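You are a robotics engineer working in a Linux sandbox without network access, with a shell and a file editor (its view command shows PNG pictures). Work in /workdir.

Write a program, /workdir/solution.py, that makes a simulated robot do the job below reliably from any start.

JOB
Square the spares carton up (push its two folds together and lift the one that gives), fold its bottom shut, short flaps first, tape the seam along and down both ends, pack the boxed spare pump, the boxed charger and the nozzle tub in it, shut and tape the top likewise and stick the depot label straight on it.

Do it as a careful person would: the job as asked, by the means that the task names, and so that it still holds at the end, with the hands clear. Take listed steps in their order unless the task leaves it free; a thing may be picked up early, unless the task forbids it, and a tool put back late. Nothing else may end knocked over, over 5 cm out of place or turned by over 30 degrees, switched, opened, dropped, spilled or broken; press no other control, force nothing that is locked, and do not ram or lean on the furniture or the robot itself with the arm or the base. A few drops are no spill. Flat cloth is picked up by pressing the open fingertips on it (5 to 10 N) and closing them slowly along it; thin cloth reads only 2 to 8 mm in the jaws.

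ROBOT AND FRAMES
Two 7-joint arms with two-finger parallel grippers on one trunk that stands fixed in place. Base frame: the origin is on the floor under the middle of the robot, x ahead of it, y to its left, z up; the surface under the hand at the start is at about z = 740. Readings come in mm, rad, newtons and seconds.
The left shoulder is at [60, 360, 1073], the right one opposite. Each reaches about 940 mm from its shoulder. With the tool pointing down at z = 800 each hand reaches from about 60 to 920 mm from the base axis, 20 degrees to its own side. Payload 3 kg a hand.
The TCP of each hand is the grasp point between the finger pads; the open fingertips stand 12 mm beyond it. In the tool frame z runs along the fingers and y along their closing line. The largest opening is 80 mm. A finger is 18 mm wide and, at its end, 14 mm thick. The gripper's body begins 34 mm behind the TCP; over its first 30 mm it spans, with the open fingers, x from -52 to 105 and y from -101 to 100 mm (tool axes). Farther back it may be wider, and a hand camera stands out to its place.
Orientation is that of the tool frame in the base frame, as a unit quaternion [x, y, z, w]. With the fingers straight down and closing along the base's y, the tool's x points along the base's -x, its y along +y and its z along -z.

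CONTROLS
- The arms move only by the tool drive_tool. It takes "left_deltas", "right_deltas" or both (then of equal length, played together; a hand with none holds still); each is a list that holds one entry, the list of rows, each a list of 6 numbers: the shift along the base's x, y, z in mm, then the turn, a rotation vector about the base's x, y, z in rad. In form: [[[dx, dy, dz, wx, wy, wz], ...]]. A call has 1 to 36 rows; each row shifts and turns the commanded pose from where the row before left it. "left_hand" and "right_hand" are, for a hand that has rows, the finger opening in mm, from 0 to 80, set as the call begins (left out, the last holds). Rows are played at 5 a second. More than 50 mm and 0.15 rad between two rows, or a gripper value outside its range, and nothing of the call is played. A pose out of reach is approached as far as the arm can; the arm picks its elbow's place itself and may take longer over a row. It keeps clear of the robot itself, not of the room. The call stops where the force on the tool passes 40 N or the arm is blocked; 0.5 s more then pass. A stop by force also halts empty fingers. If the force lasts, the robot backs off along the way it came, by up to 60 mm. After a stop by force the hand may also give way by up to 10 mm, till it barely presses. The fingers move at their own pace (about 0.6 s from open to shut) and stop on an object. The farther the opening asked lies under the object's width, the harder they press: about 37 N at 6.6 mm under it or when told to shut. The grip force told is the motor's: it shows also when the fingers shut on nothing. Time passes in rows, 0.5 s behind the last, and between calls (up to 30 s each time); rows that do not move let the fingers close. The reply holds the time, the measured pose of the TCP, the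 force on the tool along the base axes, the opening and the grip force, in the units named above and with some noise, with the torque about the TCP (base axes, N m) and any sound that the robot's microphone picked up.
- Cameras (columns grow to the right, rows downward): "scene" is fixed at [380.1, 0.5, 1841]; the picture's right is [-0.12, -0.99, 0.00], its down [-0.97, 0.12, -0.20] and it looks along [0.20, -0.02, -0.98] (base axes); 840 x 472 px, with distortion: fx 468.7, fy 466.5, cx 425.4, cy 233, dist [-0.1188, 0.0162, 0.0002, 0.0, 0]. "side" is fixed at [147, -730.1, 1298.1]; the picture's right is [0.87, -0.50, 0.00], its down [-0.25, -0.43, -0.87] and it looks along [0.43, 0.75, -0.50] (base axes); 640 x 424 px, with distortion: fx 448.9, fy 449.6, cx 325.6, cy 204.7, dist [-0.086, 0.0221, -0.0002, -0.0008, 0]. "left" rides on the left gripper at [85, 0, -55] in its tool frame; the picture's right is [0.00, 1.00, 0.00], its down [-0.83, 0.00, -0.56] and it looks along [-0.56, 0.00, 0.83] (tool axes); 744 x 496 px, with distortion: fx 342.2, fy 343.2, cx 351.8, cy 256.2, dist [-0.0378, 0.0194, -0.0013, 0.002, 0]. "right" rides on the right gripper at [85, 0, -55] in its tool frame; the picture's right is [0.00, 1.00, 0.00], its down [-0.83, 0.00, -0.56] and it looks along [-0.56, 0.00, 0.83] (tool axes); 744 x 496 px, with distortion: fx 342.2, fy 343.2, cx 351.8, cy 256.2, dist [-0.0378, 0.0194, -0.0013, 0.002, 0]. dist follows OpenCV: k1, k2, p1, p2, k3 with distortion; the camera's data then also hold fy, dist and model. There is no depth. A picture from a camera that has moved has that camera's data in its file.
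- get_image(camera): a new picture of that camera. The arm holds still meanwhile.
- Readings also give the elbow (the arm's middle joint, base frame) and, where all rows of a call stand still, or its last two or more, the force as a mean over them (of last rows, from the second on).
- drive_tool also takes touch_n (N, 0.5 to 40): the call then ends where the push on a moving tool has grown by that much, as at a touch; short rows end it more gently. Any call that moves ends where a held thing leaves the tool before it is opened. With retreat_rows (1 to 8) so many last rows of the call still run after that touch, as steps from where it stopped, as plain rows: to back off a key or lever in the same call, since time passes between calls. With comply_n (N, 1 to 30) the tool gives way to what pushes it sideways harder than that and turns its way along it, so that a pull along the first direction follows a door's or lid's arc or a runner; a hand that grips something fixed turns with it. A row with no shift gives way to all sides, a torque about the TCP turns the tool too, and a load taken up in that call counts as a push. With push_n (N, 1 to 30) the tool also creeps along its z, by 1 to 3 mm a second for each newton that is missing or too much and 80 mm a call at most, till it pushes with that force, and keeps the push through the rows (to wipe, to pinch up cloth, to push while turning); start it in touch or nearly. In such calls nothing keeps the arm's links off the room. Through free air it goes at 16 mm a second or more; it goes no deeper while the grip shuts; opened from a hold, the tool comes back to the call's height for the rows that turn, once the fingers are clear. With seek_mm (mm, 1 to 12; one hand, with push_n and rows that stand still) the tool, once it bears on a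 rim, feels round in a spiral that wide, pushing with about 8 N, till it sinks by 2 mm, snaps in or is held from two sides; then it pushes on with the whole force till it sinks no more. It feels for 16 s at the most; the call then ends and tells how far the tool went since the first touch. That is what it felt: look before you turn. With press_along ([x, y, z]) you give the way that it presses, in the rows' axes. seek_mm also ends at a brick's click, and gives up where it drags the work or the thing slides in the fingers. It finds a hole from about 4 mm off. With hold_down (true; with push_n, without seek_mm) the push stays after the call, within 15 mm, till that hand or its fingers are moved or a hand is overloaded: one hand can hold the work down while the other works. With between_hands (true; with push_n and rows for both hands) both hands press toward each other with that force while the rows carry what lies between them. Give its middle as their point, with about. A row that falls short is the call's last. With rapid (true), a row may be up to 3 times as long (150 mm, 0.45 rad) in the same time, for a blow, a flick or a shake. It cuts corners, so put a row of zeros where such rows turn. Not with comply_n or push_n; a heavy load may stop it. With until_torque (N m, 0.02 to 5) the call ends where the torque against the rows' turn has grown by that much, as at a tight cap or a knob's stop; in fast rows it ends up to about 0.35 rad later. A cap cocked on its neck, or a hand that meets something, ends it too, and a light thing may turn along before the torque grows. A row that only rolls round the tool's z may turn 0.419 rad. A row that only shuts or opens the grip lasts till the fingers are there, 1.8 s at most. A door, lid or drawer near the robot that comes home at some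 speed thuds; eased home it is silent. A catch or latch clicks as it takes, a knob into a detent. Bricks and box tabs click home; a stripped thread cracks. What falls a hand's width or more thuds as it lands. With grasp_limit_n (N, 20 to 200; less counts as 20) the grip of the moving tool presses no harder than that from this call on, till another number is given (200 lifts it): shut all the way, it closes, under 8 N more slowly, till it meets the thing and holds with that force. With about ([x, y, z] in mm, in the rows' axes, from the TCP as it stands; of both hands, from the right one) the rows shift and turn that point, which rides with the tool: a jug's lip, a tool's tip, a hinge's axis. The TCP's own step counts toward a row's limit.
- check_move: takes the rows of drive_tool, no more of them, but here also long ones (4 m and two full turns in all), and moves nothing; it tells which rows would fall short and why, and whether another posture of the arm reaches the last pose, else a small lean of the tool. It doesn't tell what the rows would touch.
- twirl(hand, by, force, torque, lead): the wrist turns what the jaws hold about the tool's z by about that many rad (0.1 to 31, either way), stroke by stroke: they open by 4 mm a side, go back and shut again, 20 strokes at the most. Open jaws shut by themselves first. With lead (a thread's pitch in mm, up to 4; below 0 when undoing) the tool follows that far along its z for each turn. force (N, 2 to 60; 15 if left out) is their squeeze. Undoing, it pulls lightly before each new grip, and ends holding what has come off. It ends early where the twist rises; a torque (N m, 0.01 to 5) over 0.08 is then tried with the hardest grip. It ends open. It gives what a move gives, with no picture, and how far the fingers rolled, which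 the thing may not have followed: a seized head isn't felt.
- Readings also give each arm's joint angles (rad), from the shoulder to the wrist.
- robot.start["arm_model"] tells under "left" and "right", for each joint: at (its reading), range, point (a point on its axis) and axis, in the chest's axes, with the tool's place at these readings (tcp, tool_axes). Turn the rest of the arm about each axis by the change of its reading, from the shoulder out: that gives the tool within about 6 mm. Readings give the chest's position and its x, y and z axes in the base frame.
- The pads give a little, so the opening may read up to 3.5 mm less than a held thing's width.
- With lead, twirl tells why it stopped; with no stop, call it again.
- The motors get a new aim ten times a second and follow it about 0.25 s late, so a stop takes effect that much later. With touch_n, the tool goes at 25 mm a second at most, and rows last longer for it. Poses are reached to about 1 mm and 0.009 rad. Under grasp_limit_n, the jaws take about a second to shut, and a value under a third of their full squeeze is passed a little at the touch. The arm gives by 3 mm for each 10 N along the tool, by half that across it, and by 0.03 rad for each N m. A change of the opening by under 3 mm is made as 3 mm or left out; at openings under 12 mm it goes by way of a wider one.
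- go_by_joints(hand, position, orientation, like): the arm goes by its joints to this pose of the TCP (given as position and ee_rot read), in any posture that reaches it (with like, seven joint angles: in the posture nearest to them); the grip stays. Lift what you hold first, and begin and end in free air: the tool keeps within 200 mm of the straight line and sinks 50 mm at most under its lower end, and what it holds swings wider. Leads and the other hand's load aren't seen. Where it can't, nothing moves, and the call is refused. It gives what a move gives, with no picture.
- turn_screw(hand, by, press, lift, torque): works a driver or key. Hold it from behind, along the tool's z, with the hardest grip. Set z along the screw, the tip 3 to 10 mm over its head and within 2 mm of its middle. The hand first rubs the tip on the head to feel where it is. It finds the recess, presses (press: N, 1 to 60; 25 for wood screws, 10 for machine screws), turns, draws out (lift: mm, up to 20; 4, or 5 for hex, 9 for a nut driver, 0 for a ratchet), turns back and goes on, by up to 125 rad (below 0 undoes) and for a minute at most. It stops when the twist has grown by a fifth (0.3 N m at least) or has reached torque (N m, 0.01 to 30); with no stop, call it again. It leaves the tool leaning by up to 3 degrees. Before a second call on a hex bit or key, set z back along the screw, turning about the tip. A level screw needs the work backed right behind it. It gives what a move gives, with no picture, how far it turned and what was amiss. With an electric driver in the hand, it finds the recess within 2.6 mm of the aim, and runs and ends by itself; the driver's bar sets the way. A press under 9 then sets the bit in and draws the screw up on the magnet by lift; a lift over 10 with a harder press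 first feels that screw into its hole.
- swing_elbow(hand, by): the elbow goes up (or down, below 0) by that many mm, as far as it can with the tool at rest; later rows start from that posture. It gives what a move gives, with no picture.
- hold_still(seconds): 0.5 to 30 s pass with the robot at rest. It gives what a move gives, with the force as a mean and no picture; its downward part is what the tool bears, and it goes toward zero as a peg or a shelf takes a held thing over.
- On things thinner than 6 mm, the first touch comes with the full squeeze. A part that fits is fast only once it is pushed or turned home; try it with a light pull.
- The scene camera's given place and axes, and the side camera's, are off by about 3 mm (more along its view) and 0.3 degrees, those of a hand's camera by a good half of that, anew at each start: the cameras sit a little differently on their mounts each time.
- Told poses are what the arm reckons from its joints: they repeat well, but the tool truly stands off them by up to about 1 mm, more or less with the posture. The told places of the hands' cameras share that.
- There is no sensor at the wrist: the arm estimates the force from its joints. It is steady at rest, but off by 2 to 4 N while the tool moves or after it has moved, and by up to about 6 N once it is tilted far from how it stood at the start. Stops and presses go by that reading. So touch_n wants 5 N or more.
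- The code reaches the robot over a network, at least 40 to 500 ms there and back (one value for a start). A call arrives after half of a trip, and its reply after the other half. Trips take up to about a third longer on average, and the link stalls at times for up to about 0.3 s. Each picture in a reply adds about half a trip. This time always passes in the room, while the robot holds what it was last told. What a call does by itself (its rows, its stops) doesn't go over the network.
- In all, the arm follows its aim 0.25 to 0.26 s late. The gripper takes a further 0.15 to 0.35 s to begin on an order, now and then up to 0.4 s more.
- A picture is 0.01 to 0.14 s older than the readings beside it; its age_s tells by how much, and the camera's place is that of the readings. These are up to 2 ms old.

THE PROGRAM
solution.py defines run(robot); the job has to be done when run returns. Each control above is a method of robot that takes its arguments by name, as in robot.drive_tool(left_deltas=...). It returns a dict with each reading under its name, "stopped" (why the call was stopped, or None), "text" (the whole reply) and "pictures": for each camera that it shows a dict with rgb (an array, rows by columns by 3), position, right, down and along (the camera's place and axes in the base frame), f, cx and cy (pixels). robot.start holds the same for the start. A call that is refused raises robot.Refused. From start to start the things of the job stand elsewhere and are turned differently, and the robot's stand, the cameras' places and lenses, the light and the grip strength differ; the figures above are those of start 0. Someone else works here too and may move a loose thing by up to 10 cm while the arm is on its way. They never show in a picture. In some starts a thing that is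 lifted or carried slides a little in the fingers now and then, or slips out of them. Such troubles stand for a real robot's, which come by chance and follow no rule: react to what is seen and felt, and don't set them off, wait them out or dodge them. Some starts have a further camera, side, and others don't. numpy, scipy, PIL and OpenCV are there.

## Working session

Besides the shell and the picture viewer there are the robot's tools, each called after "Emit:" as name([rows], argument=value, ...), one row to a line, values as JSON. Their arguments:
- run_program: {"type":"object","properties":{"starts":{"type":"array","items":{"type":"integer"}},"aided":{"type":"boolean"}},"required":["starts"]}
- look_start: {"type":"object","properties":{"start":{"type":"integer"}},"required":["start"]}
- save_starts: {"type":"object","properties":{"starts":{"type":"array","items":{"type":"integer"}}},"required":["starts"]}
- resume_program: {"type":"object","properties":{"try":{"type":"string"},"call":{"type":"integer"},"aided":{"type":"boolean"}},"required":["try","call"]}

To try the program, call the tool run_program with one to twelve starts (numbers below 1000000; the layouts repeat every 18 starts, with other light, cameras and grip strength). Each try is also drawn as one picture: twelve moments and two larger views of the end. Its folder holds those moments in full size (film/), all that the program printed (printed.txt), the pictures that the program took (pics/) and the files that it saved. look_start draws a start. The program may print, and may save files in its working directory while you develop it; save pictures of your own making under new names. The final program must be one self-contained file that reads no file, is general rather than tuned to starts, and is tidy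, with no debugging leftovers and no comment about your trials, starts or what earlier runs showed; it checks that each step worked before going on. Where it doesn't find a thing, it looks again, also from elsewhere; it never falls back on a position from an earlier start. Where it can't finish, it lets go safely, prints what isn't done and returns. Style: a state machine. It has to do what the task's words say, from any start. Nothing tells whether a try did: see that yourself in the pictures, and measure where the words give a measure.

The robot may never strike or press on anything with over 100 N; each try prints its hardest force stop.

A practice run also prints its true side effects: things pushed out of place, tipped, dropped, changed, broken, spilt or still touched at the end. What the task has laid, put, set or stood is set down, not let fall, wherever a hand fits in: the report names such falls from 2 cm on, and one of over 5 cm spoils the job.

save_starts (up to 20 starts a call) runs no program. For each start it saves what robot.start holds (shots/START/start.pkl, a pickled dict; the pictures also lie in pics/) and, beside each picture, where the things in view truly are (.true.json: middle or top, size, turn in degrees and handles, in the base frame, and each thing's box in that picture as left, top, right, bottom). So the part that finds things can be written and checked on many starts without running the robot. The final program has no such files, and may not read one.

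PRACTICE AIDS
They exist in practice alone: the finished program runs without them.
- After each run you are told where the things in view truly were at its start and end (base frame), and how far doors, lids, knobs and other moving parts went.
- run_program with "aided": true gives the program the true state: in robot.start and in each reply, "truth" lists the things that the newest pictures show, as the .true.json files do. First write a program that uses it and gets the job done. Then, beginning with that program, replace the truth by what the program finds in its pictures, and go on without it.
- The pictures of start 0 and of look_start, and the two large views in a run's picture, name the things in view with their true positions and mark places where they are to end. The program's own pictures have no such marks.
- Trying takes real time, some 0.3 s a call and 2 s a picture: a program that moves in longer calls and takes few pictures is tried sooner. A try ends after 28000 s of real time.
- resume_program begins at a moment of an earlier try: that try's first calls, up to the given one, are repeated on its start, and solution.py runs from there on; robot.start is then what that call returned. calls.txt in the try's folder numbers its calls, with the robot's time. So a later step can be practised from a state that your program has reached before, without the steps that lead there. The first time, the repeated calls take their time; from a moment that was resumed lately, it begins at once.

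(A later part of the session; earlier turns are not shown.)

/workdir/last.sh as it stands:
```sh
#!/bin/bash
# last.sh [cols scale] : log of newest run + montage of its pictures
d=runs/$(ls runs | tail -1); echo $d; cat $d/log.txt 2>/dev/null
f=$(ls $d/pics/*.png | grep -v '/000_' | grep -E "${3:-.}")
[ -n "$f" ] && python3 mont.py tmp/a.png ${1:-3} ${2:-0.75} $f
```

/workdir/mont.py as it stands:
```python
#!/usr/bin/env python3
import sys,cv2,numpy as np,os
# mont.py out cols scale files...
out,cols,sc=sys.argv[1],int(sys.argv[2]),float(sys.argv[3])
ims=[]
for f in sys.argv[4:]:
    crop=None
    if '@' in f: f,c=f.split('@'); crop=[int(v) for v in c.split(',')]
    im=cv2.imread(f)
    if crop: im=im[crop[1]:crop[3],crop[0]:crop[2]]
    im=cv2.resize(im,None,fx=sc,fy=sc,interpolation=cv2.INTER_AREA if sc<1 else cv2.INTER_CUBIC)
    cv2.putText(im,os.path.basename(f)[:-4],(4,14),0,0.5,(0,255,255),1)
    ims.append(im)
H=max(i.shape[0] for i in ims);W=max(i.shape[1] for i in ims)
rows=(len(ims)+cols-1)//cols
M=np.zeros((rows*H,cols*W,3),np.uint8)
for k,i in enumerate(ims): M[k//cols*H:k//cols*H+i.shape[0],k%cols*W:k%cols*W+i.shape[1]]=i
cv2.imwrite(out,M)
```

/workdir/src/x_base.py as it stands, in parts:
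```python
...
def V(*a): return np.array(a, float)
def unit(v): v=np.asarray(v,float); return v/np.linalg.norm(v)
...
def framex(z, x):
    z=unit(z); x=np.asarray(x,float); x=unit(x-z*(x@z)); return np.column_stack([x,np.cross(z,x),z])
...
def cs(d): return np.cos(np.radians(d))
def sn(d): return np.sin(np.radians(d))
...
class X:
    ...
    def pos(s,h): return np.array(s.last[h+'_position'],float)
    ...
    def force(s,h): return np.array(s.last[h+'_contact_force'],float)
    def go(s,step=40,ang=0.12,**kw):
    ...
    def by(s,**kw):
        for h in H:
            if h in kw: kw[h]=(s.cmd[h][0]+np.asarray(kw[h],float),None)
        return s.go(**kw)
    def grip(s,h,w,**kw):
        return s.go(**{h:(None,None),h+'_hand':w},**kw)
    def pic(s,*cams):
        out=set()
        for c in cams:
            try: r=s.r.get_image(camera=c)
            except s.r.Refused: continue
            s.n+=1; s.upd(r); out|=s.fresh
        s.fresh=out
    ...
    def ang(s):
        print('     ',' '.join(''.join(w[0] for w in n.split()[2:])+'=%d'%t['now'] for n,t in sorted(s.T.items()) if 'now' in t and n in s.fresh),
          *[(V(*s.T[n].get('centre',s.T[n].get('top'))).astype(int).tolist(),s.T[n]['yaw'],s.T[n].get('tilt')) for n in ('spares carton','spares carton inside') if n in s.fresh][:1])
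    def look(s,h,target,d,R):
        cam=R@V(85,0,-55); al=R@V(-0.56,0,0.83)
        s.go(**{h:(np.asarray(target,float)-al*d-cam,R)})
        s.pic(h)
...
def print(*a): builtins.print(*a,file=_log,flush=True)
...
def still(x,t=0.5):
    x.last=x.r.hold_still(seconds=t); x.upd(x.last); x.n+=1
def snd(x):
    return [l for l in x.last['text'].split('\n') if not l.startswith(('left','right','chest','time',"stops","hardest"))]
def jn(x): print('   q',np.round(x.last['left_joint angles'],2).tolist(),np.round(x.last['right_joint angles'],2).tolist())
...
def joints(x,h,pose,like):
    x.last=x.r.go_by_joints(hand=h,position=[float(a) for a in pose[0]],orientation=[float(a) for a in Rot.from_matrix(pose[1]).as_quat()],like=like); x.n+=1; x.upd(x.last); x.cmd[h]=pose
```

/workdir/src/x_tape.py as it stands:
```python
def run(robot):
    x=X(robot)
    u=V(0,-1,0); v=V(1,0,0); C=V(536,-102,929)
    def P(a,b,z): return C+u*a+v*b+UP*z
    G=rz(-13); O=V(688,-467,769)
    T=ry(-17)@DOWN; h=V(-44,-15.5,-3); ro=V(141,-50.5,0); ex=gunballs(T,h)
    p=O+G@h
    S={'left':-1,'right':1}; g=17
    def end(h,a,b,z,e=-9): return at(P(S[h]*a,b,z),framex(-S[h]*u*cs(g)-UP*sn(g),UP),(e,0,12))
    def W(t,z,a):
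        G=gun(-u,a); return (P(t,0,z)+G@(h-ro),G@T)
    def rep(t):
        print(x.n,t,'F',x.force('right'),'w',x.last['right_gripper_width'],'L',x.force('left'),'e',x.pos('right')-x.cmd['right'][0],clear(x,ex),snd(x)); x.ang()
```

```bash
cd /workdir && ./last.sh 2 1.1 'side|left'; tail -2 runs/$(ls runs | tail -1)/calls.txt
```

```text
runs/027_start16
   q [-0.03, 0.03, 0.35, 2.29, 1.55, 1.14, 0.87] [-0.05, 0.48, -0.11, 2.24, 0.22, 0.13, -0.13]
[2] at L [ 534.    45.9 1071.8] [1.5 0.1 0.7] 80.0 R [ 641.9 -471.7  766.3] [-0.8  0.5 -0.6] 50.1
   q [-0.03, 0.03, 0.35, 2.29, 1.55, 1.14, 0.87] [-0.1, 0.63, -0.05, 2.2, 0.24, 0.02, -0.15]
[4] grip L [ 534.    45.9 1071.8] [1.5 0.  0.6] 80.0 R [ 641.6 -471.4  766.3] [-1.8  1.8 -1.8] 22.1
21.3
[5] 20 L [ 534.2   45.8 1071.7] [ 1.4 -0.1  0.2] 80.0 R [ 641.6 -471.8  785.4] [-1.4  0.8 -4.5] 22.0
{'name': 'red tape gun', 'centre': [700.0, -468.0, 782.0], 'size': [307.0, 125.0, 58.0], 'yaw': -13.0, 'tilt': 5, 'foot_top_z': [739.0, 826.0], 'handles': [[605.0, -464.0, 791.0]]}
  STOP 7 stopped in row 10 (right hand): the held thing left the tool; the commanded pose is now the measured one
   q [-0.03, 0.03, 0.35, 2.29, 1.55, 1.14, 0.87] [-0.05, 0.48, -0.11, 2.25, 0.22, 0.12, -0.13]
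[9] at L [ 534.    46.  1071.8] [1.3 0.4 0.9] 80.0 R [ 641.7 -472.7  765.4] [-0.3  1.9 -0.5] 50.2
   q [-0.03, 0.03, 0.35, 2.29, 1.55, 1.14, 0.87] [-0.1, 0.64, -0.05, 2.2, 0.24, 0.01, -0.15]
[11] grip L [ 534.1   45.8 1071.8] [1.3 0.4 0.9] 80.0 R [ 641.6 -472.6  765.4] [-0.1  1.7 -0.6] 0.0
16.2
[12] 20 L [ 534.1   45.8 1071.7] [1.3 0.3 0.9] 80.0 R [ 641.7 -472.2  786.2] [-1.1  1.5 -3.2] 0.0
{'name': 'red tape gun', 'centre': [661.0, -546.0, 769.0], 'size': [307.0, 125.0, 58.0], 'yaw': -23.0, 'tilt': 0, 'foot_top_z': [740.0, 798.0], 'handles': [[568.0, -525.0, 769.0]]}
[14] held L [ 534.2   45.7 1071.7] [2.9 0.9 0.8] 80.0 R [ 641.7 -472.2 1015.6] [-1.5  1.4 -2.2] 0.0
      bbf=45 btf=1 bw=90 fbf=50 lbf=87 ltf=1 lw=90 rbf=87 rw=90 ([449, -102, 876], -90.0, 90)
15 w0 F [-3.4 -0.4 -2.3] w 0.0 L [2.7 1.3 0.9] e [0.1 0.1 0.7] 202 finger-slab []
      bbf=45 btf=1 bw=90 fbf=50 lbf=87 ltf=1 lw=90 rbf=87 rtf=0 rw=90 ([449, -102, 876], -90.0, 90)
   q [-0.03, 0.03, 0.35, 2.29, 1.55, 1.14, 0.87] [0.27, -0.41, -0.07, 2.65, -2.44, 0.48, -0.95]
{'name': 'red tape gun', 'centre': [661.0, -546.0, 769.0], 'size': [307.0, 125.0, 58.0], 'yaw': -23.0, 'tilt': 0, 'foot_top_z': [740.0, 798.0], 'handles': [[568.0, -525.0, 769.0]]}
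17 hold F [-4.3 -0.1 -1.2] w 0.0 L [ 2.8  1.3 18.3] e [-0.1  0.3  0.9] 200 cam-slab []
      bbf=89 btf=2 bw=90 fbf=90 ftf=0 lbf=89 ltf=1 lw=89 rbf=89 rw=89 ([450, -101, 876], -90.0, 90)
126 411.1 s get_image
127 411.7 s get_image
```

View /workdir/tmp/a.png

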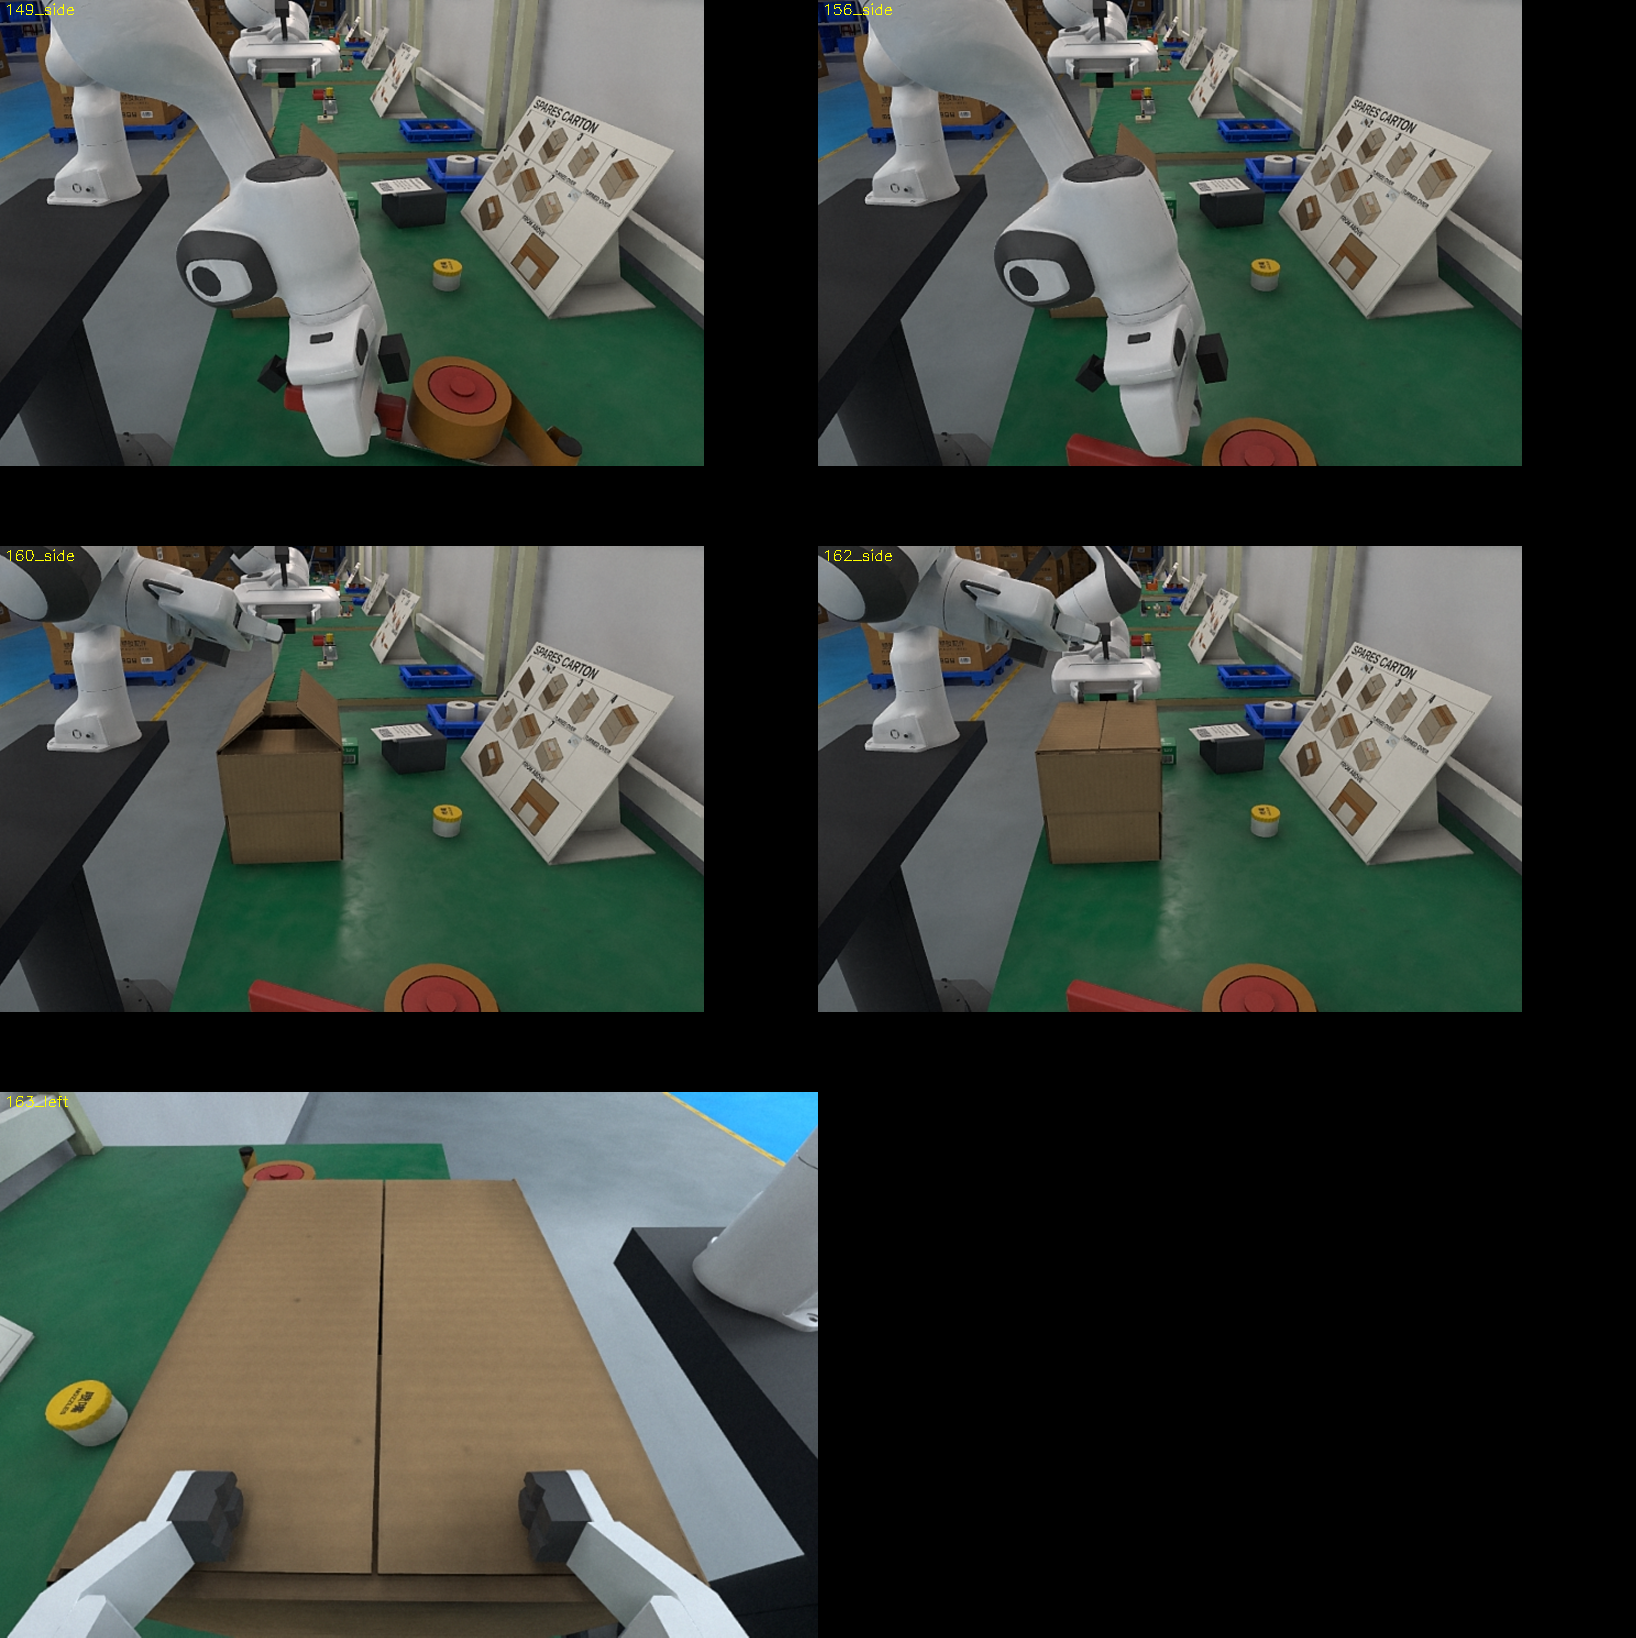

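```bash
cd /workdir && awk '/^def run/,0' runs/016_start16/solution.py; cut -c1-220 runs/016_start16/log.txt runs/016_start16/printed.txt | head -20; cat src/x_base.py src/x_tape.py - > solution.py <<'EOF'
    def g_(t):
        q=x.T['red tape gun']; print(t,x.pos('right'),x.force('right'),x.last['right_gripper_width'],x.last['right_grip_force'],q['centre'],q['yaw'],q['tilt'],q['handles'],'red tape gun' in x.fresh)
    x.pic('side'); g_('at')
    x.grip('right',0); g_('g1'); x.grip('right',0); g_('g2')
    for k in range(12):
        ok=x.by(right=UP*(5 if k<4 else 15)); g_(k)
        if k in (3,5): x.pic('side')
        if not ok: break
    x.pic('side')
EOF
```

```text
def run(robot):
    x=X(robot)
    x.go(left=(V(450,450,1050),None),right=(V(500,-500,1100),None)); x.pic('right','side')
    g=x.T['red tape gun']; print(g)
    G=rz(g['yaw']); O=V(*g['centre'])
    R=G@DOWN; p=O+G@V(-44,-15.5,-3)
    x.go(right=[(p+UP*80,R),(p,R)],right_hand=50,step=30); x.st('at')
    x.grip('right',0); x.grip('right',0); x.st('grip'); print(x.last['right_grip_force'])
    x.by(right=UP*150,step=15); x.pic('right','side'); r=robot.hold_still(seconds=1); x.upd(r); x.last=r; x.n+=1; x.st('up'); print(r['right_ft_torque'],x.T['red tape gun'])
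    print(r['text'])
    # work pose
    d=V(-1,0,0); n=UP; s=np.cross(d,n)
    Gw=np.column_stack([-cs(48)*d-sn(48)*n,-sn(48)*d+cs(48)*n,-s])
    x.go(right=(V(500,-250,1050),Gw@DOWN),ang=0.08); x.st('work'); print(x.last['right_joint angles'],x.last['right_elbow'],x.last['right_ft_torque'])
    x.pic('right','side','scene'); print(x.T['red tape gun'])
{'name': 'red tape gun', 'centre': [691.0, -466.0, 769.0], 'size': [307.0, 125.0, 58.0], 'yaw': -12.0, 'tilt': 0, 'foot_top_z': [740.0, 798.0], 'handles': [[596.0, -464.0, 769.0]]}
[4] at L [ 450.5  450.1 1050.2] [ 1.5 -0.8 -1.9] 80.0 R [ 644.3 -472.3  765.6] [-0.9  0.3 -0.4] 50.1
[6] grip L [ 450.4  450.1 1050.2] [ 1.5 -0.8 -1.9] 80.0 R [ 644.2 -472.4  765.9] [-1.4  0.3 -0.2] 22.0
20.6
[10] up L [ 450.5  450.1 1050.2] [ 1.8 -0.8 -2. ] 80.0 R [ 643.8 -472.5  915.8] [ 0.6  0.8 -7.6] 22.0
[-0.25, 0.31, -0.06] {'name': 'red tape gun', 'centre': [690.0, -465.0, 904.0], 'size': [307.0, 125.0, 58.0], 'yaw': -12.0, 'tilt': 18, 'foot_top_z': [830.0, 978.0], 'handles': [[599.0, -464.0, 932.0]]}
time: 17.0
left_position: [450.5, 450.1, 1050.2]
left_ee_rot: [0.001, 1.0, 0.0, 0.0]
left_contact_force: [1.8, -0.8, -2.0]
left_mean force: [1.76, -0.78, -1.94]
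left_ft_torque: [0.13, 0.49, -0.02]
left_gripper_width: 80.0
left_grip_force: 0.1
left_joint angles: [-0.037, -0.431, -0.182, 2.566, -0.089, 1.004, -0.155]
left_elbow: [0.8, 372.9, 1393.8]
right_position: [643.8, -472.5, 915.8]
right_ee_rot: [0.105, 0.995, 0.0, -0.002]
right_contact_force: [0.6, 0.8, -7.6]
right_mean force: [0.74, 0.76, -7.44]
```

Emit:
resume_program(try="026_start16", call=105, aided=true)

```text
start 16: the program ran to its end; ended at 390 s after 18 calls; force stops 0; side effects: sc gun is still touched; picture: runs/028_start16/film.png
truly, at the start (base frame, mm): spares carton middle [610.0, -107.0, 742.0], turned -84.0 degrees; boxed spare pump middle [620.0, 175.0, 763.0], turned -1.0 degrees; spares carton inside top [566.0, -111.0, 828.0], turned -84.0 degrees; boxed charger middle [563.0, 286.0, 759.0], turned -125.0 degrees; nozzle tub middle [803.0, -146.0, 759.0], turned 87.0 degrees; depot label middle [767.0, 147.0, 815.0], turned -79.0 degrees; spares carton front bottom flap middle [517.0, -116.0, 742.0], turned to 0.0 degrees (shut 90.0, open 0.0); spares carton left bottom flap middle [517.0, -81.0, 749.0], turned to 0.0 degrees (shut 90.0, open 0.0); spares carton back bottom flap middle [533.0, -285.0, 752.0], turned to 0.0 degrees (shut 90.0, open 0.0); spares carton left wall middle [606.0, -72.0, 749.0], turned to 2.0 degrees (shut 90.0, open 0.0); spares carton back wall middle [627.0, -276.0, 752.0], turned to 178.0 degrees (shut 90.0, open 0.0); spares carton right bottom flap middle [541.0, -319.0, 745.0], turned to -0.0 degrees (shut 90.0, open 0.0); spares carton right wall middle [630.0, -311.0, 745.0], turned to 2.0 degrees (shut 90.0, open 0.0); label feeder middle [793.0, 152.0, 777.0], turned -79.0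 degrees; spares carton left top flap middle [696.0, -63.0, 749.0], turned to 0.0 degrees (shut 90.0, open 0.0); spares carton front top flap middle [703.0, -97.0, 742.0], turned to 0.0 degrees (shut 90.0, open 0.0)
truly, at the end (base frame, mm): spares carton middle [449.0, -102.0, 876.0], turned -90.0 degrees; boxed spare pump middle [620.0, 175.0, 763.0], turned -1.0 degrees; spares carton inside top [536.0, -102.0, 921.0], turned -90.0 degrees; boxed charger middle [563.0, 286.0, 759.0], turned -125.0 degrees; nozzle tub middle [803.0, -146.0, 759.0], turned 87.0 degrees; depot label middle [767.0, 147.0, 815.0], turned -79.0 degrees; red tape gun middle [692.0, -465.0, 909.0], turned -12.0 degrees; spares carton left bottom flap middle [537.0, -23.0, 925.0], turned to 87.2 degrees (shut 90.0, open 0.0); spares carton front bottom flap middle [482.0, -102.0, 955.0], turned to 50.2 degrees (shut 90.0, open 0.0); spares carton back bottom flap middle [592.0, -102.0, 958.0], turned to 45.2 degrees (shut 90.0, open 0.0); spares carton left wall middle [537.0, 20.0, 876.0], turned to 90.0 degrees (shut 90.0, open 0.0); spares carton back wall middle [623.0, -103.0, 876.0], turned to 90.0 degrees (shut 90.0, open 0.0); spares carton right bottom flap middle [535.0, -181.0, 925.0], turned to 87.4 degrees (shut 90.0, open 0.0); spares carton right wall middle [535.0, -224.0, 876.0], turned to 90.0 degrees (shut 90.0, open 0.0); spares carton right top flap middle [535.0, -224.0, 787.0], turned to -0.0 degrees (shut 90.0, open 0.0); spares carton front top flap middle [450.0, -102.0, 783.0], turned to 1.3 degrees (shut 90.0, open 0.0)
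truly, parts that move: spares carton front bottom flap turns from 90 (shut) to 0 (open) degrees: 0 at the start, 0 to 50.5 on the way, 50.2 at the end; spares carton left bottom flap turns from 90 (shut) to 0 (open) degrees: 0 at the start, 0 to 87.2 on the way, 87.2 at the end; spares carton back bottom flap turns from 90 (shut) to 0 (open) degrees: 0 at the start, 0 to 45.3 on the way, 45.2 at the end; spares carton left wall turns from 90 (shut) to 0 (open) degrees: 2 at the start, 2 to 90 on the way, 90 at the end; spares carton back wall turns from 90 (shut) to 0 (open) degrees: 178 at the start, 90 to 178 on the way, 90 at the end; spares carton right bottom flap turns from 90 (shut) to 0 (open) degrees: -0 at the start, -0 to 87.4 on the way, 87.4 at the end; spares carton right wall turns from 90 (shut) to 0 (open) degrees: 2 at the start, 2 to 90 on the way, 90 at the end; spares carton left top flap turns from 90 (shut) to 0 (open) degrees: 0 at the start, 0 to 1.3 on the way, 1.3 at the end
```

```bash
cd /workdir && ./last.sh 2 1.1 'side|left'; tail -2 runs/$(ls runs | tail -1)/calls.txt
```

```text
runs/028_start16
at [ 644.9 -471.3  766.3] [-2.   1.1  0.5] 50.1 0.1 [691.0, -466.0, 769.0] -12.0 0 [[596.0, -464.0, 769.0]] True
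g1 [ 644.4 -471.8  765.8] [-2.9  0.   1. ] 22.0 21.2 [691.0, -465.0, 769.0] -12.0 0 [[596.0, -463.0, 769.0]] True
g2 [ 644.4 -471.7  765.8] [-3.1  1.3  0.8] 22.0 20.9 [692.0, -465.0, 769.0] -12.0 0 [[596.0, -462.0, 769.0]] True
0 [ 643.9 -472.1  769.1] [-0.4  1.4 -4.1] 22.0 21.3 [691.0, -466.0, 772.0] -12.0 1 [[596.0, -463.0, 773.0]] True
1 [ 644.5 -472.3  775.9] [-0.9  0.5 -5.5] 22.0 20.7 [692.0, -466.0, 779.0] -12.0 0 [[597.0, -463.0, 779.0]] True
2 [ 644.1 -472.8  781.1] [-1.5  0.6 -5.6] 22.0 20.8 [692.0, -466.0, 784.0] -12.0 0 [[596.0, -463.0, 784.0]] True
3 [ 644.4 -472.6  785.7] [-2.1  0.6 -5. ] 22.0 20.4 [692.0, -466.0, 789.0] -12.0 0 [[597.0, -463.0, 789.0]] True
4 [ 643.8 -472.7  800.8] [ 0.   0.4 -5.5] 22.0 21.6 [691.0, -466.0, 804.0] -12.0 0 [[596.0, -463.0, 804.0]] True
5 [ 644.4 -471.8  815.6] [-1.1 -0.1 -5.1] 22.0 20.5 [692.0, -465.0, 819.0] -12.0 0 [[597.0, -462.0, 819.0]] True
6 [ 644.  -472.3  830.3] [-0.6  0.5 -5.2] 22.0 20.9 [691.0, -466.0, 834.0] -12.0 0 [[596.0, -462.0, 833.0]] True
7 [ 644.5 -471.7  845.3] [-0.4 -1.1 -5.5] 22.0 20.8 [692.0, -465.0, 848.0] -12.0 0 [[596.0, -462.0, 848.0]] True
8 [ 644.3 -472.2  860.2] [-1.  -0.7 -5.4] 22.0 21.0 [691.0, -466.0, 863.0] -12.0 0 [[596.0, -463.0, 863.0]] True
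9 [ 644.7 -472.1  875.3] [-0.3  0.5 -5.1] 22.0 20.6 [692.0, -466.0, 878.0] -12.0 0 [[597.0, -462.0, 878.0]] True
10 [ 644.  -472.3  891.5] [-0.1  1.2 -6.5] 22.0 21.0 [691.0, -466.0, 894.0] -12.0 0 [[596.0, -463.0, 894.0]] True
11 [ 644.7 -471.8  905.6] [ 0.   1.3 -7. ] 22.0 21.2 [692.0, -465.0, 908.0] -12.0 0 [[596.0, -462.0, 909.0]] True
122 388.8 s drive_tool
123 389.2 s get_image
```

```bash
cd /workdir && sed -i 's/G=rz(-13); O=V(688,-467,769)/G=rz(-12); O=V(691,-466,769)/' src/x_tape.py; cat src/x_base.py src/x_tape.py - > solution.py <<'EOF'
    x.go(right=(p+UP*250,None),step=15)
    joints(x,'right',W(200,-20,160),[0.0,0,0,2.6,-2.1,0.8,-1.0]); rep('w0'); jn(x); x.pic('side');print(x.T['red tape gun'])
    x.go(left=[end('left',100,0,110),end('left',100,0,70),end('left',100,0,-6)],step=15,ang=0.08); rep('hold')
    x.go(right=W(160,-50,160),ang=0.06); rep('w1'); jn(x); x.pic('side','left'); print(x.T['red tape gun'])
    for t in (140,135,132,129):
        x.go(right=W(t,-50,160),step=3); rep(t)
    still(x,2); rep('still')
    for z in (-40,-25,-10):
        x.go(right=W(129,z,160),step=5); rep(z)
    x.pic('side')
    x.go(right=[W(121+8*cs(a),8*sn(a),160) for a in (0,30,60,90)],step=3); rep('edge')
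    x.go(right=W(80,7,160),step=6); rep(80); x.pic('side')
    x.go(right=W(0,7,165),step=10); rep(0); jn(x); x.pic('side','left')
EOF
```

```text
(no output)
```

Emit:
resume_program(try="028_start16", call=123, aided=true)

```text
start 16: the program ran to its end; ended at 428 s after 22 calls; force stops 0; side effects: sc carton back bottom is still touched; sc carton front bottom is still touched; sc gun is still touched; picture: runs/029_start16/film.png
truly, at the start (base frame, mm): spares carton middle [610.0, -107.0, 742.0], turned -84.0 degrees; boxed spare pump middle [620.0, 175.0, 763.0], turned -1.0 degrees; spares carton inside top [566.0, -111.0, 828.0], turned -84.0 degrees; boxed charger middle [563.0, 286.0, 759.0], turned -125.0 degrees; nozzle tub middle [803.0, -146.0, 759.0], turned 87.0 degrees; depot label middle [767.0, 147.0, 815.0], turned -79.0 degrees; spares carton front bottom flap middle [517.0, -116.0, 742.0], turned to 0.0 degrees (shut 90.0, open 0.0); spares carton left bottom flap middle [517.0, -81.0, 749.0], turned to 0.0 degrees (shut 90.0, open 0.0); spares carton back bottom flap middle [533.0, -285.0, 752.0], turned to 0.0 degrees (shut 90.0, open 0.0); spares carton left wall middle [606.0, -72.0, 749.0], turned to 2.0 degrees (shut 90.0, open 0.0); spares carton back wall middle [627.0, -276.0, 752.0], turned to 178.0 degrees (shut 90.0, open 0.0); spares carton right bottom flap middle [541.0, -319.0, 745.0], turned to -0.0 degrees (shut 90.0, open 0.0); spares carton right wall middle [630.0, -311.0, 745.0], turned to 2.0 degrees (shut 90.0, open 0.0); label feeder middle [793.0, 152.0, 777.0], turned -79.0 degrees; spares carton left top flap middle [696.0, -63.0, 749.0], turned to 0.0 degrees (shut 90.0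, open 0.0); spares carton front top flap middle [703.0, -97.0, 742.0], turned to 0.0 degrees (shut 90.0, open 0.0)
truly, at the end (base frame, mm): spares carton middle [449.0, -101.0, 876.0], turned -90.0 degrees; boxed spare pump middle [620.0, 175.0, 763.0], turned -1.0 degrees; spares carton inside top [536.0, -102.0, 921.0], turned -90.0 degrees; nozzle tub middle [803.0, -146.0, 759.0], turned 87.0 degrees; depot label middle [767.0, 147.0, 815.0], turned -79.0 degrees; spares carton left bottom flap middle [537.0, -23.0, 923.0], turned to 90.0 degrees (shut 90.0, open 0.0); spares carton left wall middle [537.0, 20.0, 876.0], turned to 89.9 degrees (shut 90.0, open 0.0); red tape gun middle [536.0, -117.0, 1090.0], turned -90.0 degrees; spares carton back bottom flap middle [580.0, -102.0, 927.0], turned to 90.3 degrees (shut 90.0, open 0.0); spares carton front bottom flap middle [492.0, -102.0, 927.0], turned to 90.3 degrees (shut 90.0, open 0.0); spares carton back wall middle [623.0, -102.0, 876.0], turned to 90.1 degrees (shut 90.0, open 0.0); spares carton left top flap middle [537.0, 19.0, 787.0], turned to 1.3 degrees (shut 90.0, open 0.0); spares carton right bottom flap middle [536.0, -181.0, 923.0], turned to 90.0 degrees (shut 90.0, open 0.0); spares carton back top flap middle [622.0, -102.0, 783.0], turned to 1.2 degrees (shut 90.0, open 0.0); spares carton front top flap middle [450.0, -101.0, 783.0], turned to 1.4 degrees (shut 90.0, open 0.0); spares carton right wall middle [535.0, -224.0, 876.0], turned to 89.9 degrees (shut 90.0, open 0.0)
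truly, parts that move: spares carton front bottom flap turns from 90 (shut) to 0 (open) degrees: 0 at the start, 0 to 90.3 on the way, 90.3 at the end; spares carton left bottom flap turns from 90 (shut) to 0 (open) degrees: 0 at the start, 0 to 90 on the way, 90 at the end; spares carton back bottom flap turns from 90 (shut) to 0 (open) degrees: 0 at the start, 0 to 90.3 on the way, 90.3 at the end; spares carton left wall turns from 90 (shut) to 0 (open) degrees: 2 at the start, 2 to 90 on the way, 89.9 at the end; spares carton back wall turns from 90 (shut) to 0 (open) degrees: 178 at the start, 90 to 178 on the way, 90.1 at the end; spares carton right bottom flap turns from 90 (shut) to 0 (open) degrees: -0 at the start, -0 to 90 on the way, 90 at the end; spares carton right wall turns from 90 (shut) to 0 (open) degrees: 2 at the start, 2 to 90 on the way, 89.9 at the end; spares carton left top flap turns from 90 (shut) to 0 (open) degrees: 0 at the start, 0 to 1.3 on the way, 1.3 at the end
```

```bash
cd /workdir && ./last.sh 3 0.9 'side|left'; tail -2 runs/$(ls runs | tail -1)/calls.txt
```

```text
runs/029_start16
2 w0 F [-3.9  1.  -7.3] w 22.0 L [1.1 1.1 0.2] e [ 0.   0.  -0.3] 202 finger-slab []
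      bbf=45 bw=90 fbf=50 ftf=1 lbf=87 ltf=1 lw=90 rbf=87 rtf=0 rw=90 ([449, -102, 876], -90.0, 90)
   q [-0.03, 0.03, 0.35, 2.29, 1.55, 1.14, 0.87] [0.28, -0.41, -0.07, 2.65, -2.43, 0.48, -0.95]
{'name': 'red tape gun', 'centre': [537.0, -303.0, 1059.0], 'size': [307.0, 125.0, 58.0], 'yaw': -90.0, 'tilt': 90, 'foot_top_z': [893.0, 1224.0], 'handles': [[537.0, -256.0, 1141.0]]}
4 hold F [-4.9  1.6 -6.4] w 22.0 L [ 2.2  0.  16.6] e [-0.2  0.1 -0. ] 199 cam-slab []
      bbf=90 btf=1 bw=90 fbf=90 ftf=1 lbf=89 ltf=1 lw=89 rbf=89 rw=89 ([449, -101, 876], -90.0, 90)
5 w1 F [-2.9  1.  -5.5] w 22.0 L [ 1.9  0.3 16.1] e [-0.5  0.3  0.1] 157 cam-slab []
      bbf=90 btf=1 bw=90 fbf=90 ftf=1 lbf=89 ltf=1 lw=89 rbf=89 rw=89 ([449, -101, 876], -90.0, 90)
   q [0.04, 0.36, 0.38, 2.22, 1.67, 1.0, 0.59] [0.32, -0.32, 0.0, 2.66, -2.36, 0.61, -0.92]
{'name': 'red tape gun', 'centre': [536.0, -263.0, 1030.0], 'size': [307.0, 125.0, 58.0], 'yaw': -90.0, 'tilt': 90, 'foot_top_z': [864.0, 1195.0], 'handles': [[536.0, -216.0, 1112.0]]}
8 140 F [-4.3 -0.5 -5.8] w 22.0 L [ 1.8  0.5 15.3] e [-0.7  0.4  0.5] 138 cam-slab []
      bbf=90 btf=1 bw=90 fbf=90 ftf=1 lbf=89 ltf=1 lw=89 rbf=89 rw=89 ([449, -101, 876], -90.0, 90)
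9 135 F [-4.9 -3.5 -4.4] w 22.0 L [ 1.7  0.4 15.6] e [-0.5 -0.3  0.5] 134 cam-slab []
      bbf=90 btf=1 bw=90 fbf=90 ftf=1 lbf=89 ltf=1 lw=89 rbf=89 rw=89 ([449, -101, 876], -90.0, 90)
10 132 F [-6.3 -6.2 -4. ] w 22.0 L [ 1.6  0.5 15.6] e [-0.4 -1.   0.3] 132 cam-slab []
      bbf=90 btf=1 bw=90 fbf=90 ftf=1 lbf=89 ltf=1 lw=89 rbf=89 rw=89 ([449, -101, 876], -90.0, 90)
11 129 F [-5.7 -6.8 -3.7] w 22.4 L [ 1.7  0.6 15.6] e [ 0.  -1.4 -0.2] 129 cam-slab []
      bbf=90 btf=1 bw=90 fbf=90 ftf=1 lbf=89 ltf=1 lw=89 rbf=89 rw=89 ([449, -101, 876], -90.0, 90)
12 still F [-5.5 -7.  -3.6] w 22.4 L [ 1.7  0.5 15.5] e [ 0.  -1.3 -0.3] 129 cam-slab []
      bbf=90 btf=1 bw=90 fbf=90 ftf=1 lbf=89 ltf=1 lw=89 rbf=89 rw=89 ([449, -101, 876], -90.0, 90)
13 -40 F [-4.5 -1.1 -6.2] w 22.0 L [ 1.7  0.6 15.7] e [-0.3 -0.7 -1. ] 129 cam-slab []
      bbf=90 btf=1 bw=90 fbf=90 ftf=1 lbf=90 ltf=1 lw=89 rbf=90 rw=89 ([449, -98, 879], -90.0, 90)
14 -25 F [-4.4  0.9 -6.7] w 22.0 L [ 1.8  0.3 15.8] e [ 0.3 -0.3  0.4] 131 cam-slab []
      bbf=90 btf=1 bw=90 fbf=90 ftf=1 lbf=90 ltf=1 lw=89 rbf=90 rw=89 ([449, -100, 877], -90.0, 90)
15 -10 F [-2.4 -1.4 -7.3] w 22.0 L [ 1.8  0.3 15.2] e [-0.1 -0.5  0.1] 135 cam-slab []
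      bbf=90 btf=1 bw=90 fbf=90 ftf=1 lbf=90 ltf=1 lw=89 rbf=90 rw=89 ([449, -101, 877], -90.0, 90)
17 edge F [-3.5 -0.5 -5.5] w 22.0 L [ 1.8  0.3 15. ] e [-0.6 -0.3  0.4] 133 cam-slab []
      bbf=90 btf=1 bw=90 fbf=90 ftf=1 lbf=90 ltf=1 lw=89 rbf=90 rw=89 ([449, -101, 876], -90.0, 90)
18 80 F [-3.2 -3.5  1.2] w 22.4 L [ 1.9  0.3 15. ] e [-0.5 -0.2  3.8] 99 cam-slab ['heard: rip']
      bbf=90 btf=1 bw=90 fbf=90 ftf=1 lbf=90 ltf=1 lw=89 rbf=90 rw=89 ([449, -101, 876], -90.0, 90)
20 0 F [-2.2 -1.9  7.2] w 22.1 L [ 1.8  0.4 15.2] e [-0.6  1.   4.8] 62 cam-slab ['heard: rip, rip']
      bbf=90 btf=1 bw=90 fbf=90 ftf=1 lbf=90 ltf=1 lw=89 rbf=90 rw=89 ([449, -101, 876], -90.0, 90)
   q [0.04, 0.36, 0.37, 2.22, 1.67, 1.01, 0.59] [0.41, -0.24, 0.22, 2.44, -1.86, 0.69, -1.19]
144 426.8 s get_image
145 427.5 s get_image
```

View /workdir/tmp/a.png

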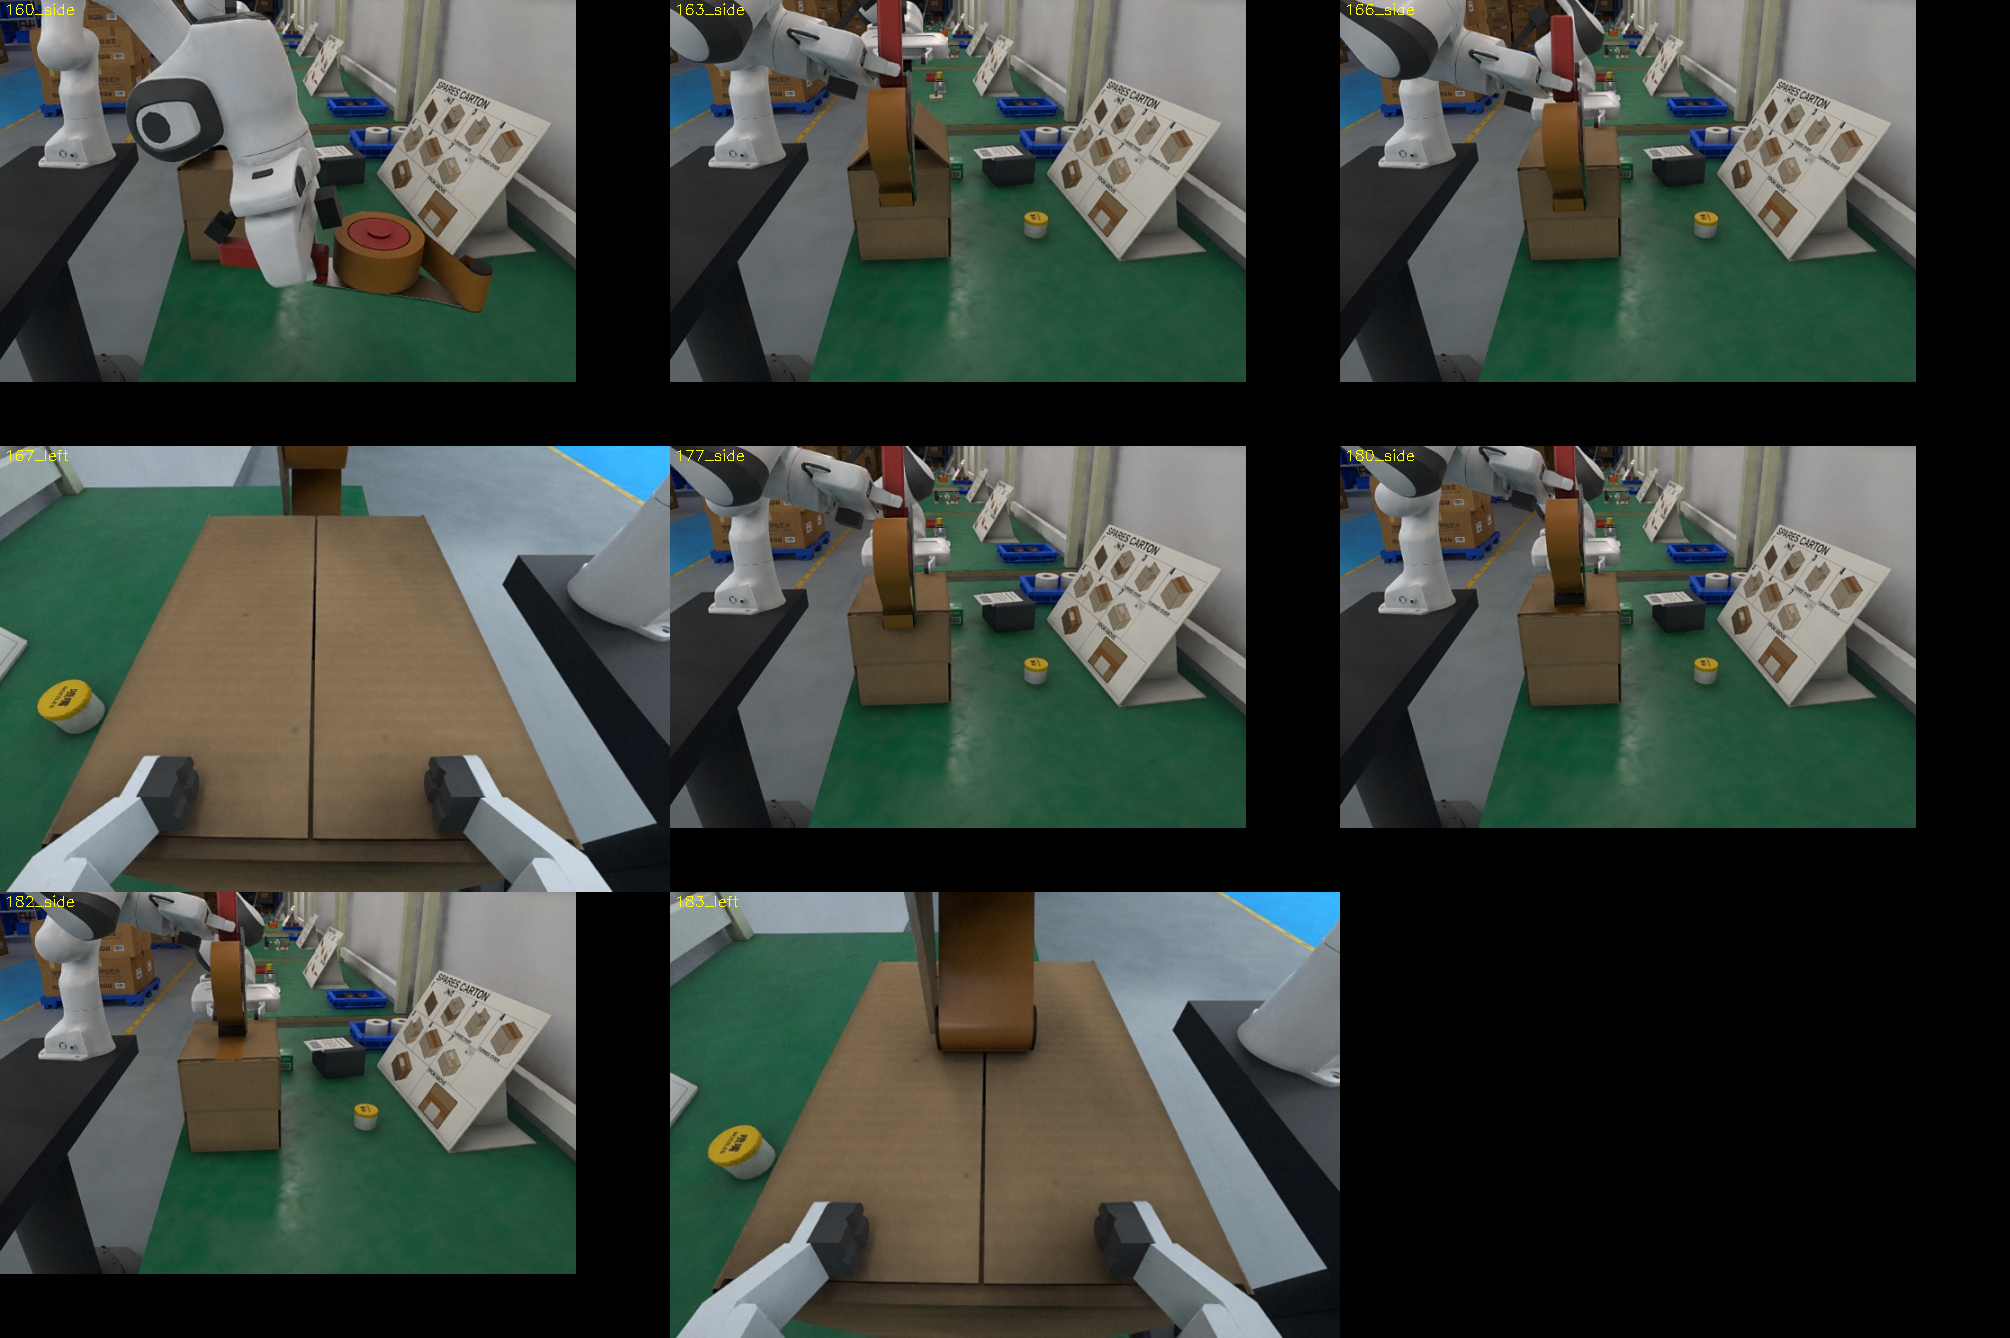

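```bash
cd /workdir && d=runs/029_start16/pics; python3 mont.py tmp/a.png 3 4 $d/177_side.png@190,110,330,240 $d/180_side.png@190,110,330,240 $d/182_side.png@190,110,330,240; grep -c . runs/029_start16/printed.txt; cat runs/029_start16/printed.txt | head
```

```text
0
```

View /workdir/tmp/a.png

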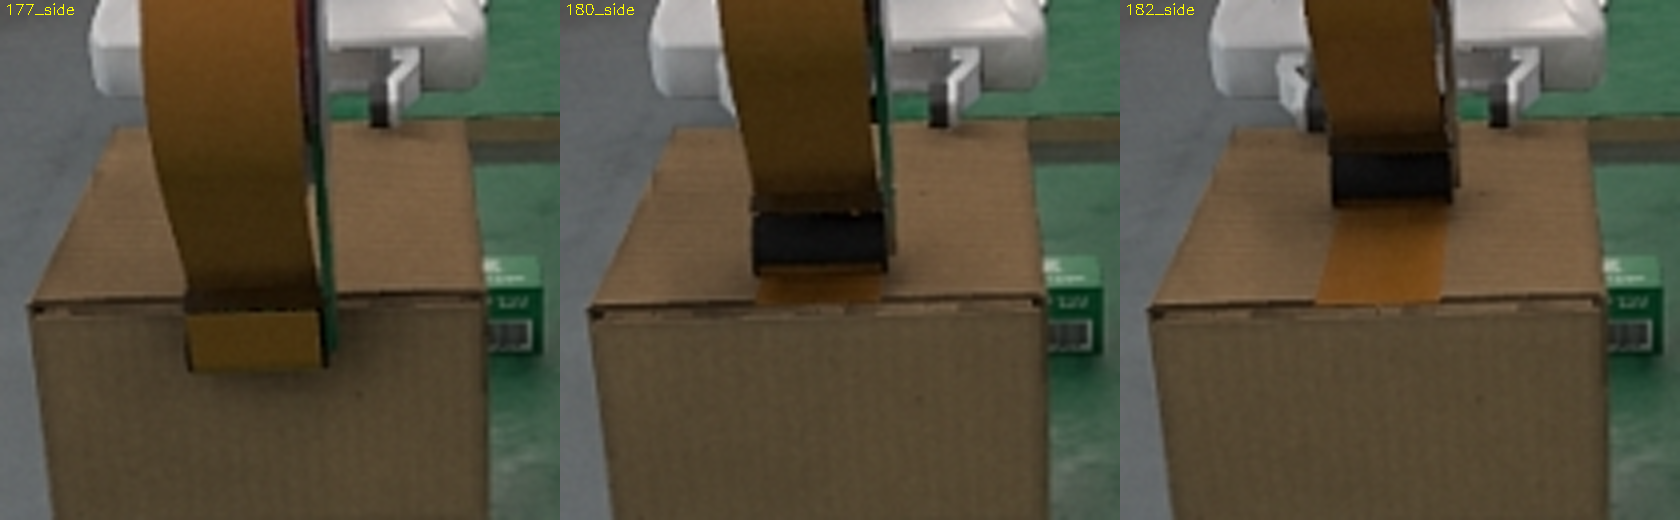

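```bash
cd /workdir && python3 - <<'EOF'
s=open('src/x_tape.py').read()
s=s.replace("snd(x)); x.ang()","snd(x),[(t['centre'],t['yaw'],t['tilt']) for n,t in x.T.items() if n=='spares carton'],[t['now'] for n,t in x.T.items() if n[14:] in ('front bottom flap','back bottom flap') and n in x.fresh])")
open('src/x_tape.py','w').write(s)
EOF
cat src/x_base.py src/x_tape.py - > solution.py <<'EOF'
    x.cmd['right']=W(0,7,165)
    x.go(left=[end('left',100,0,30),end('left',200,0,60)],step=15); rep('let go')
    R=framex(unit(V(-0.5,-1,-0.35)),UP)
    x.look('left',P(-122,0,-20),300,R); jn(x)
    x.go(right=W(-60,7,150),step=10,ang=0.05); rep(-60); jn(x)
    x.go(right=W(-118,7,130),step=10,ang=0.05); rep(-118); jn(x); x.pic('left')
    x.go(right=W(-118,7,115),step=10,ang=0.05); rep(-118); jn(x)
    x.go(right=[W(-122-12*sn(a),12*cs(a)-2,115) for a in (30,60,90)],step=3); rep('edge'); x.pic('left')
    for z in (-15,-30,-50):
        x.go(right=W(-133,z,115),step=5); rep(z)
    x.pic('left','side')
    for a in (125,135,145,155):
        x.go(right=W(-135,-50,a),ang=0.05); rep(a)
    x.pic('left')
EOF
```

```text
(no output)
```

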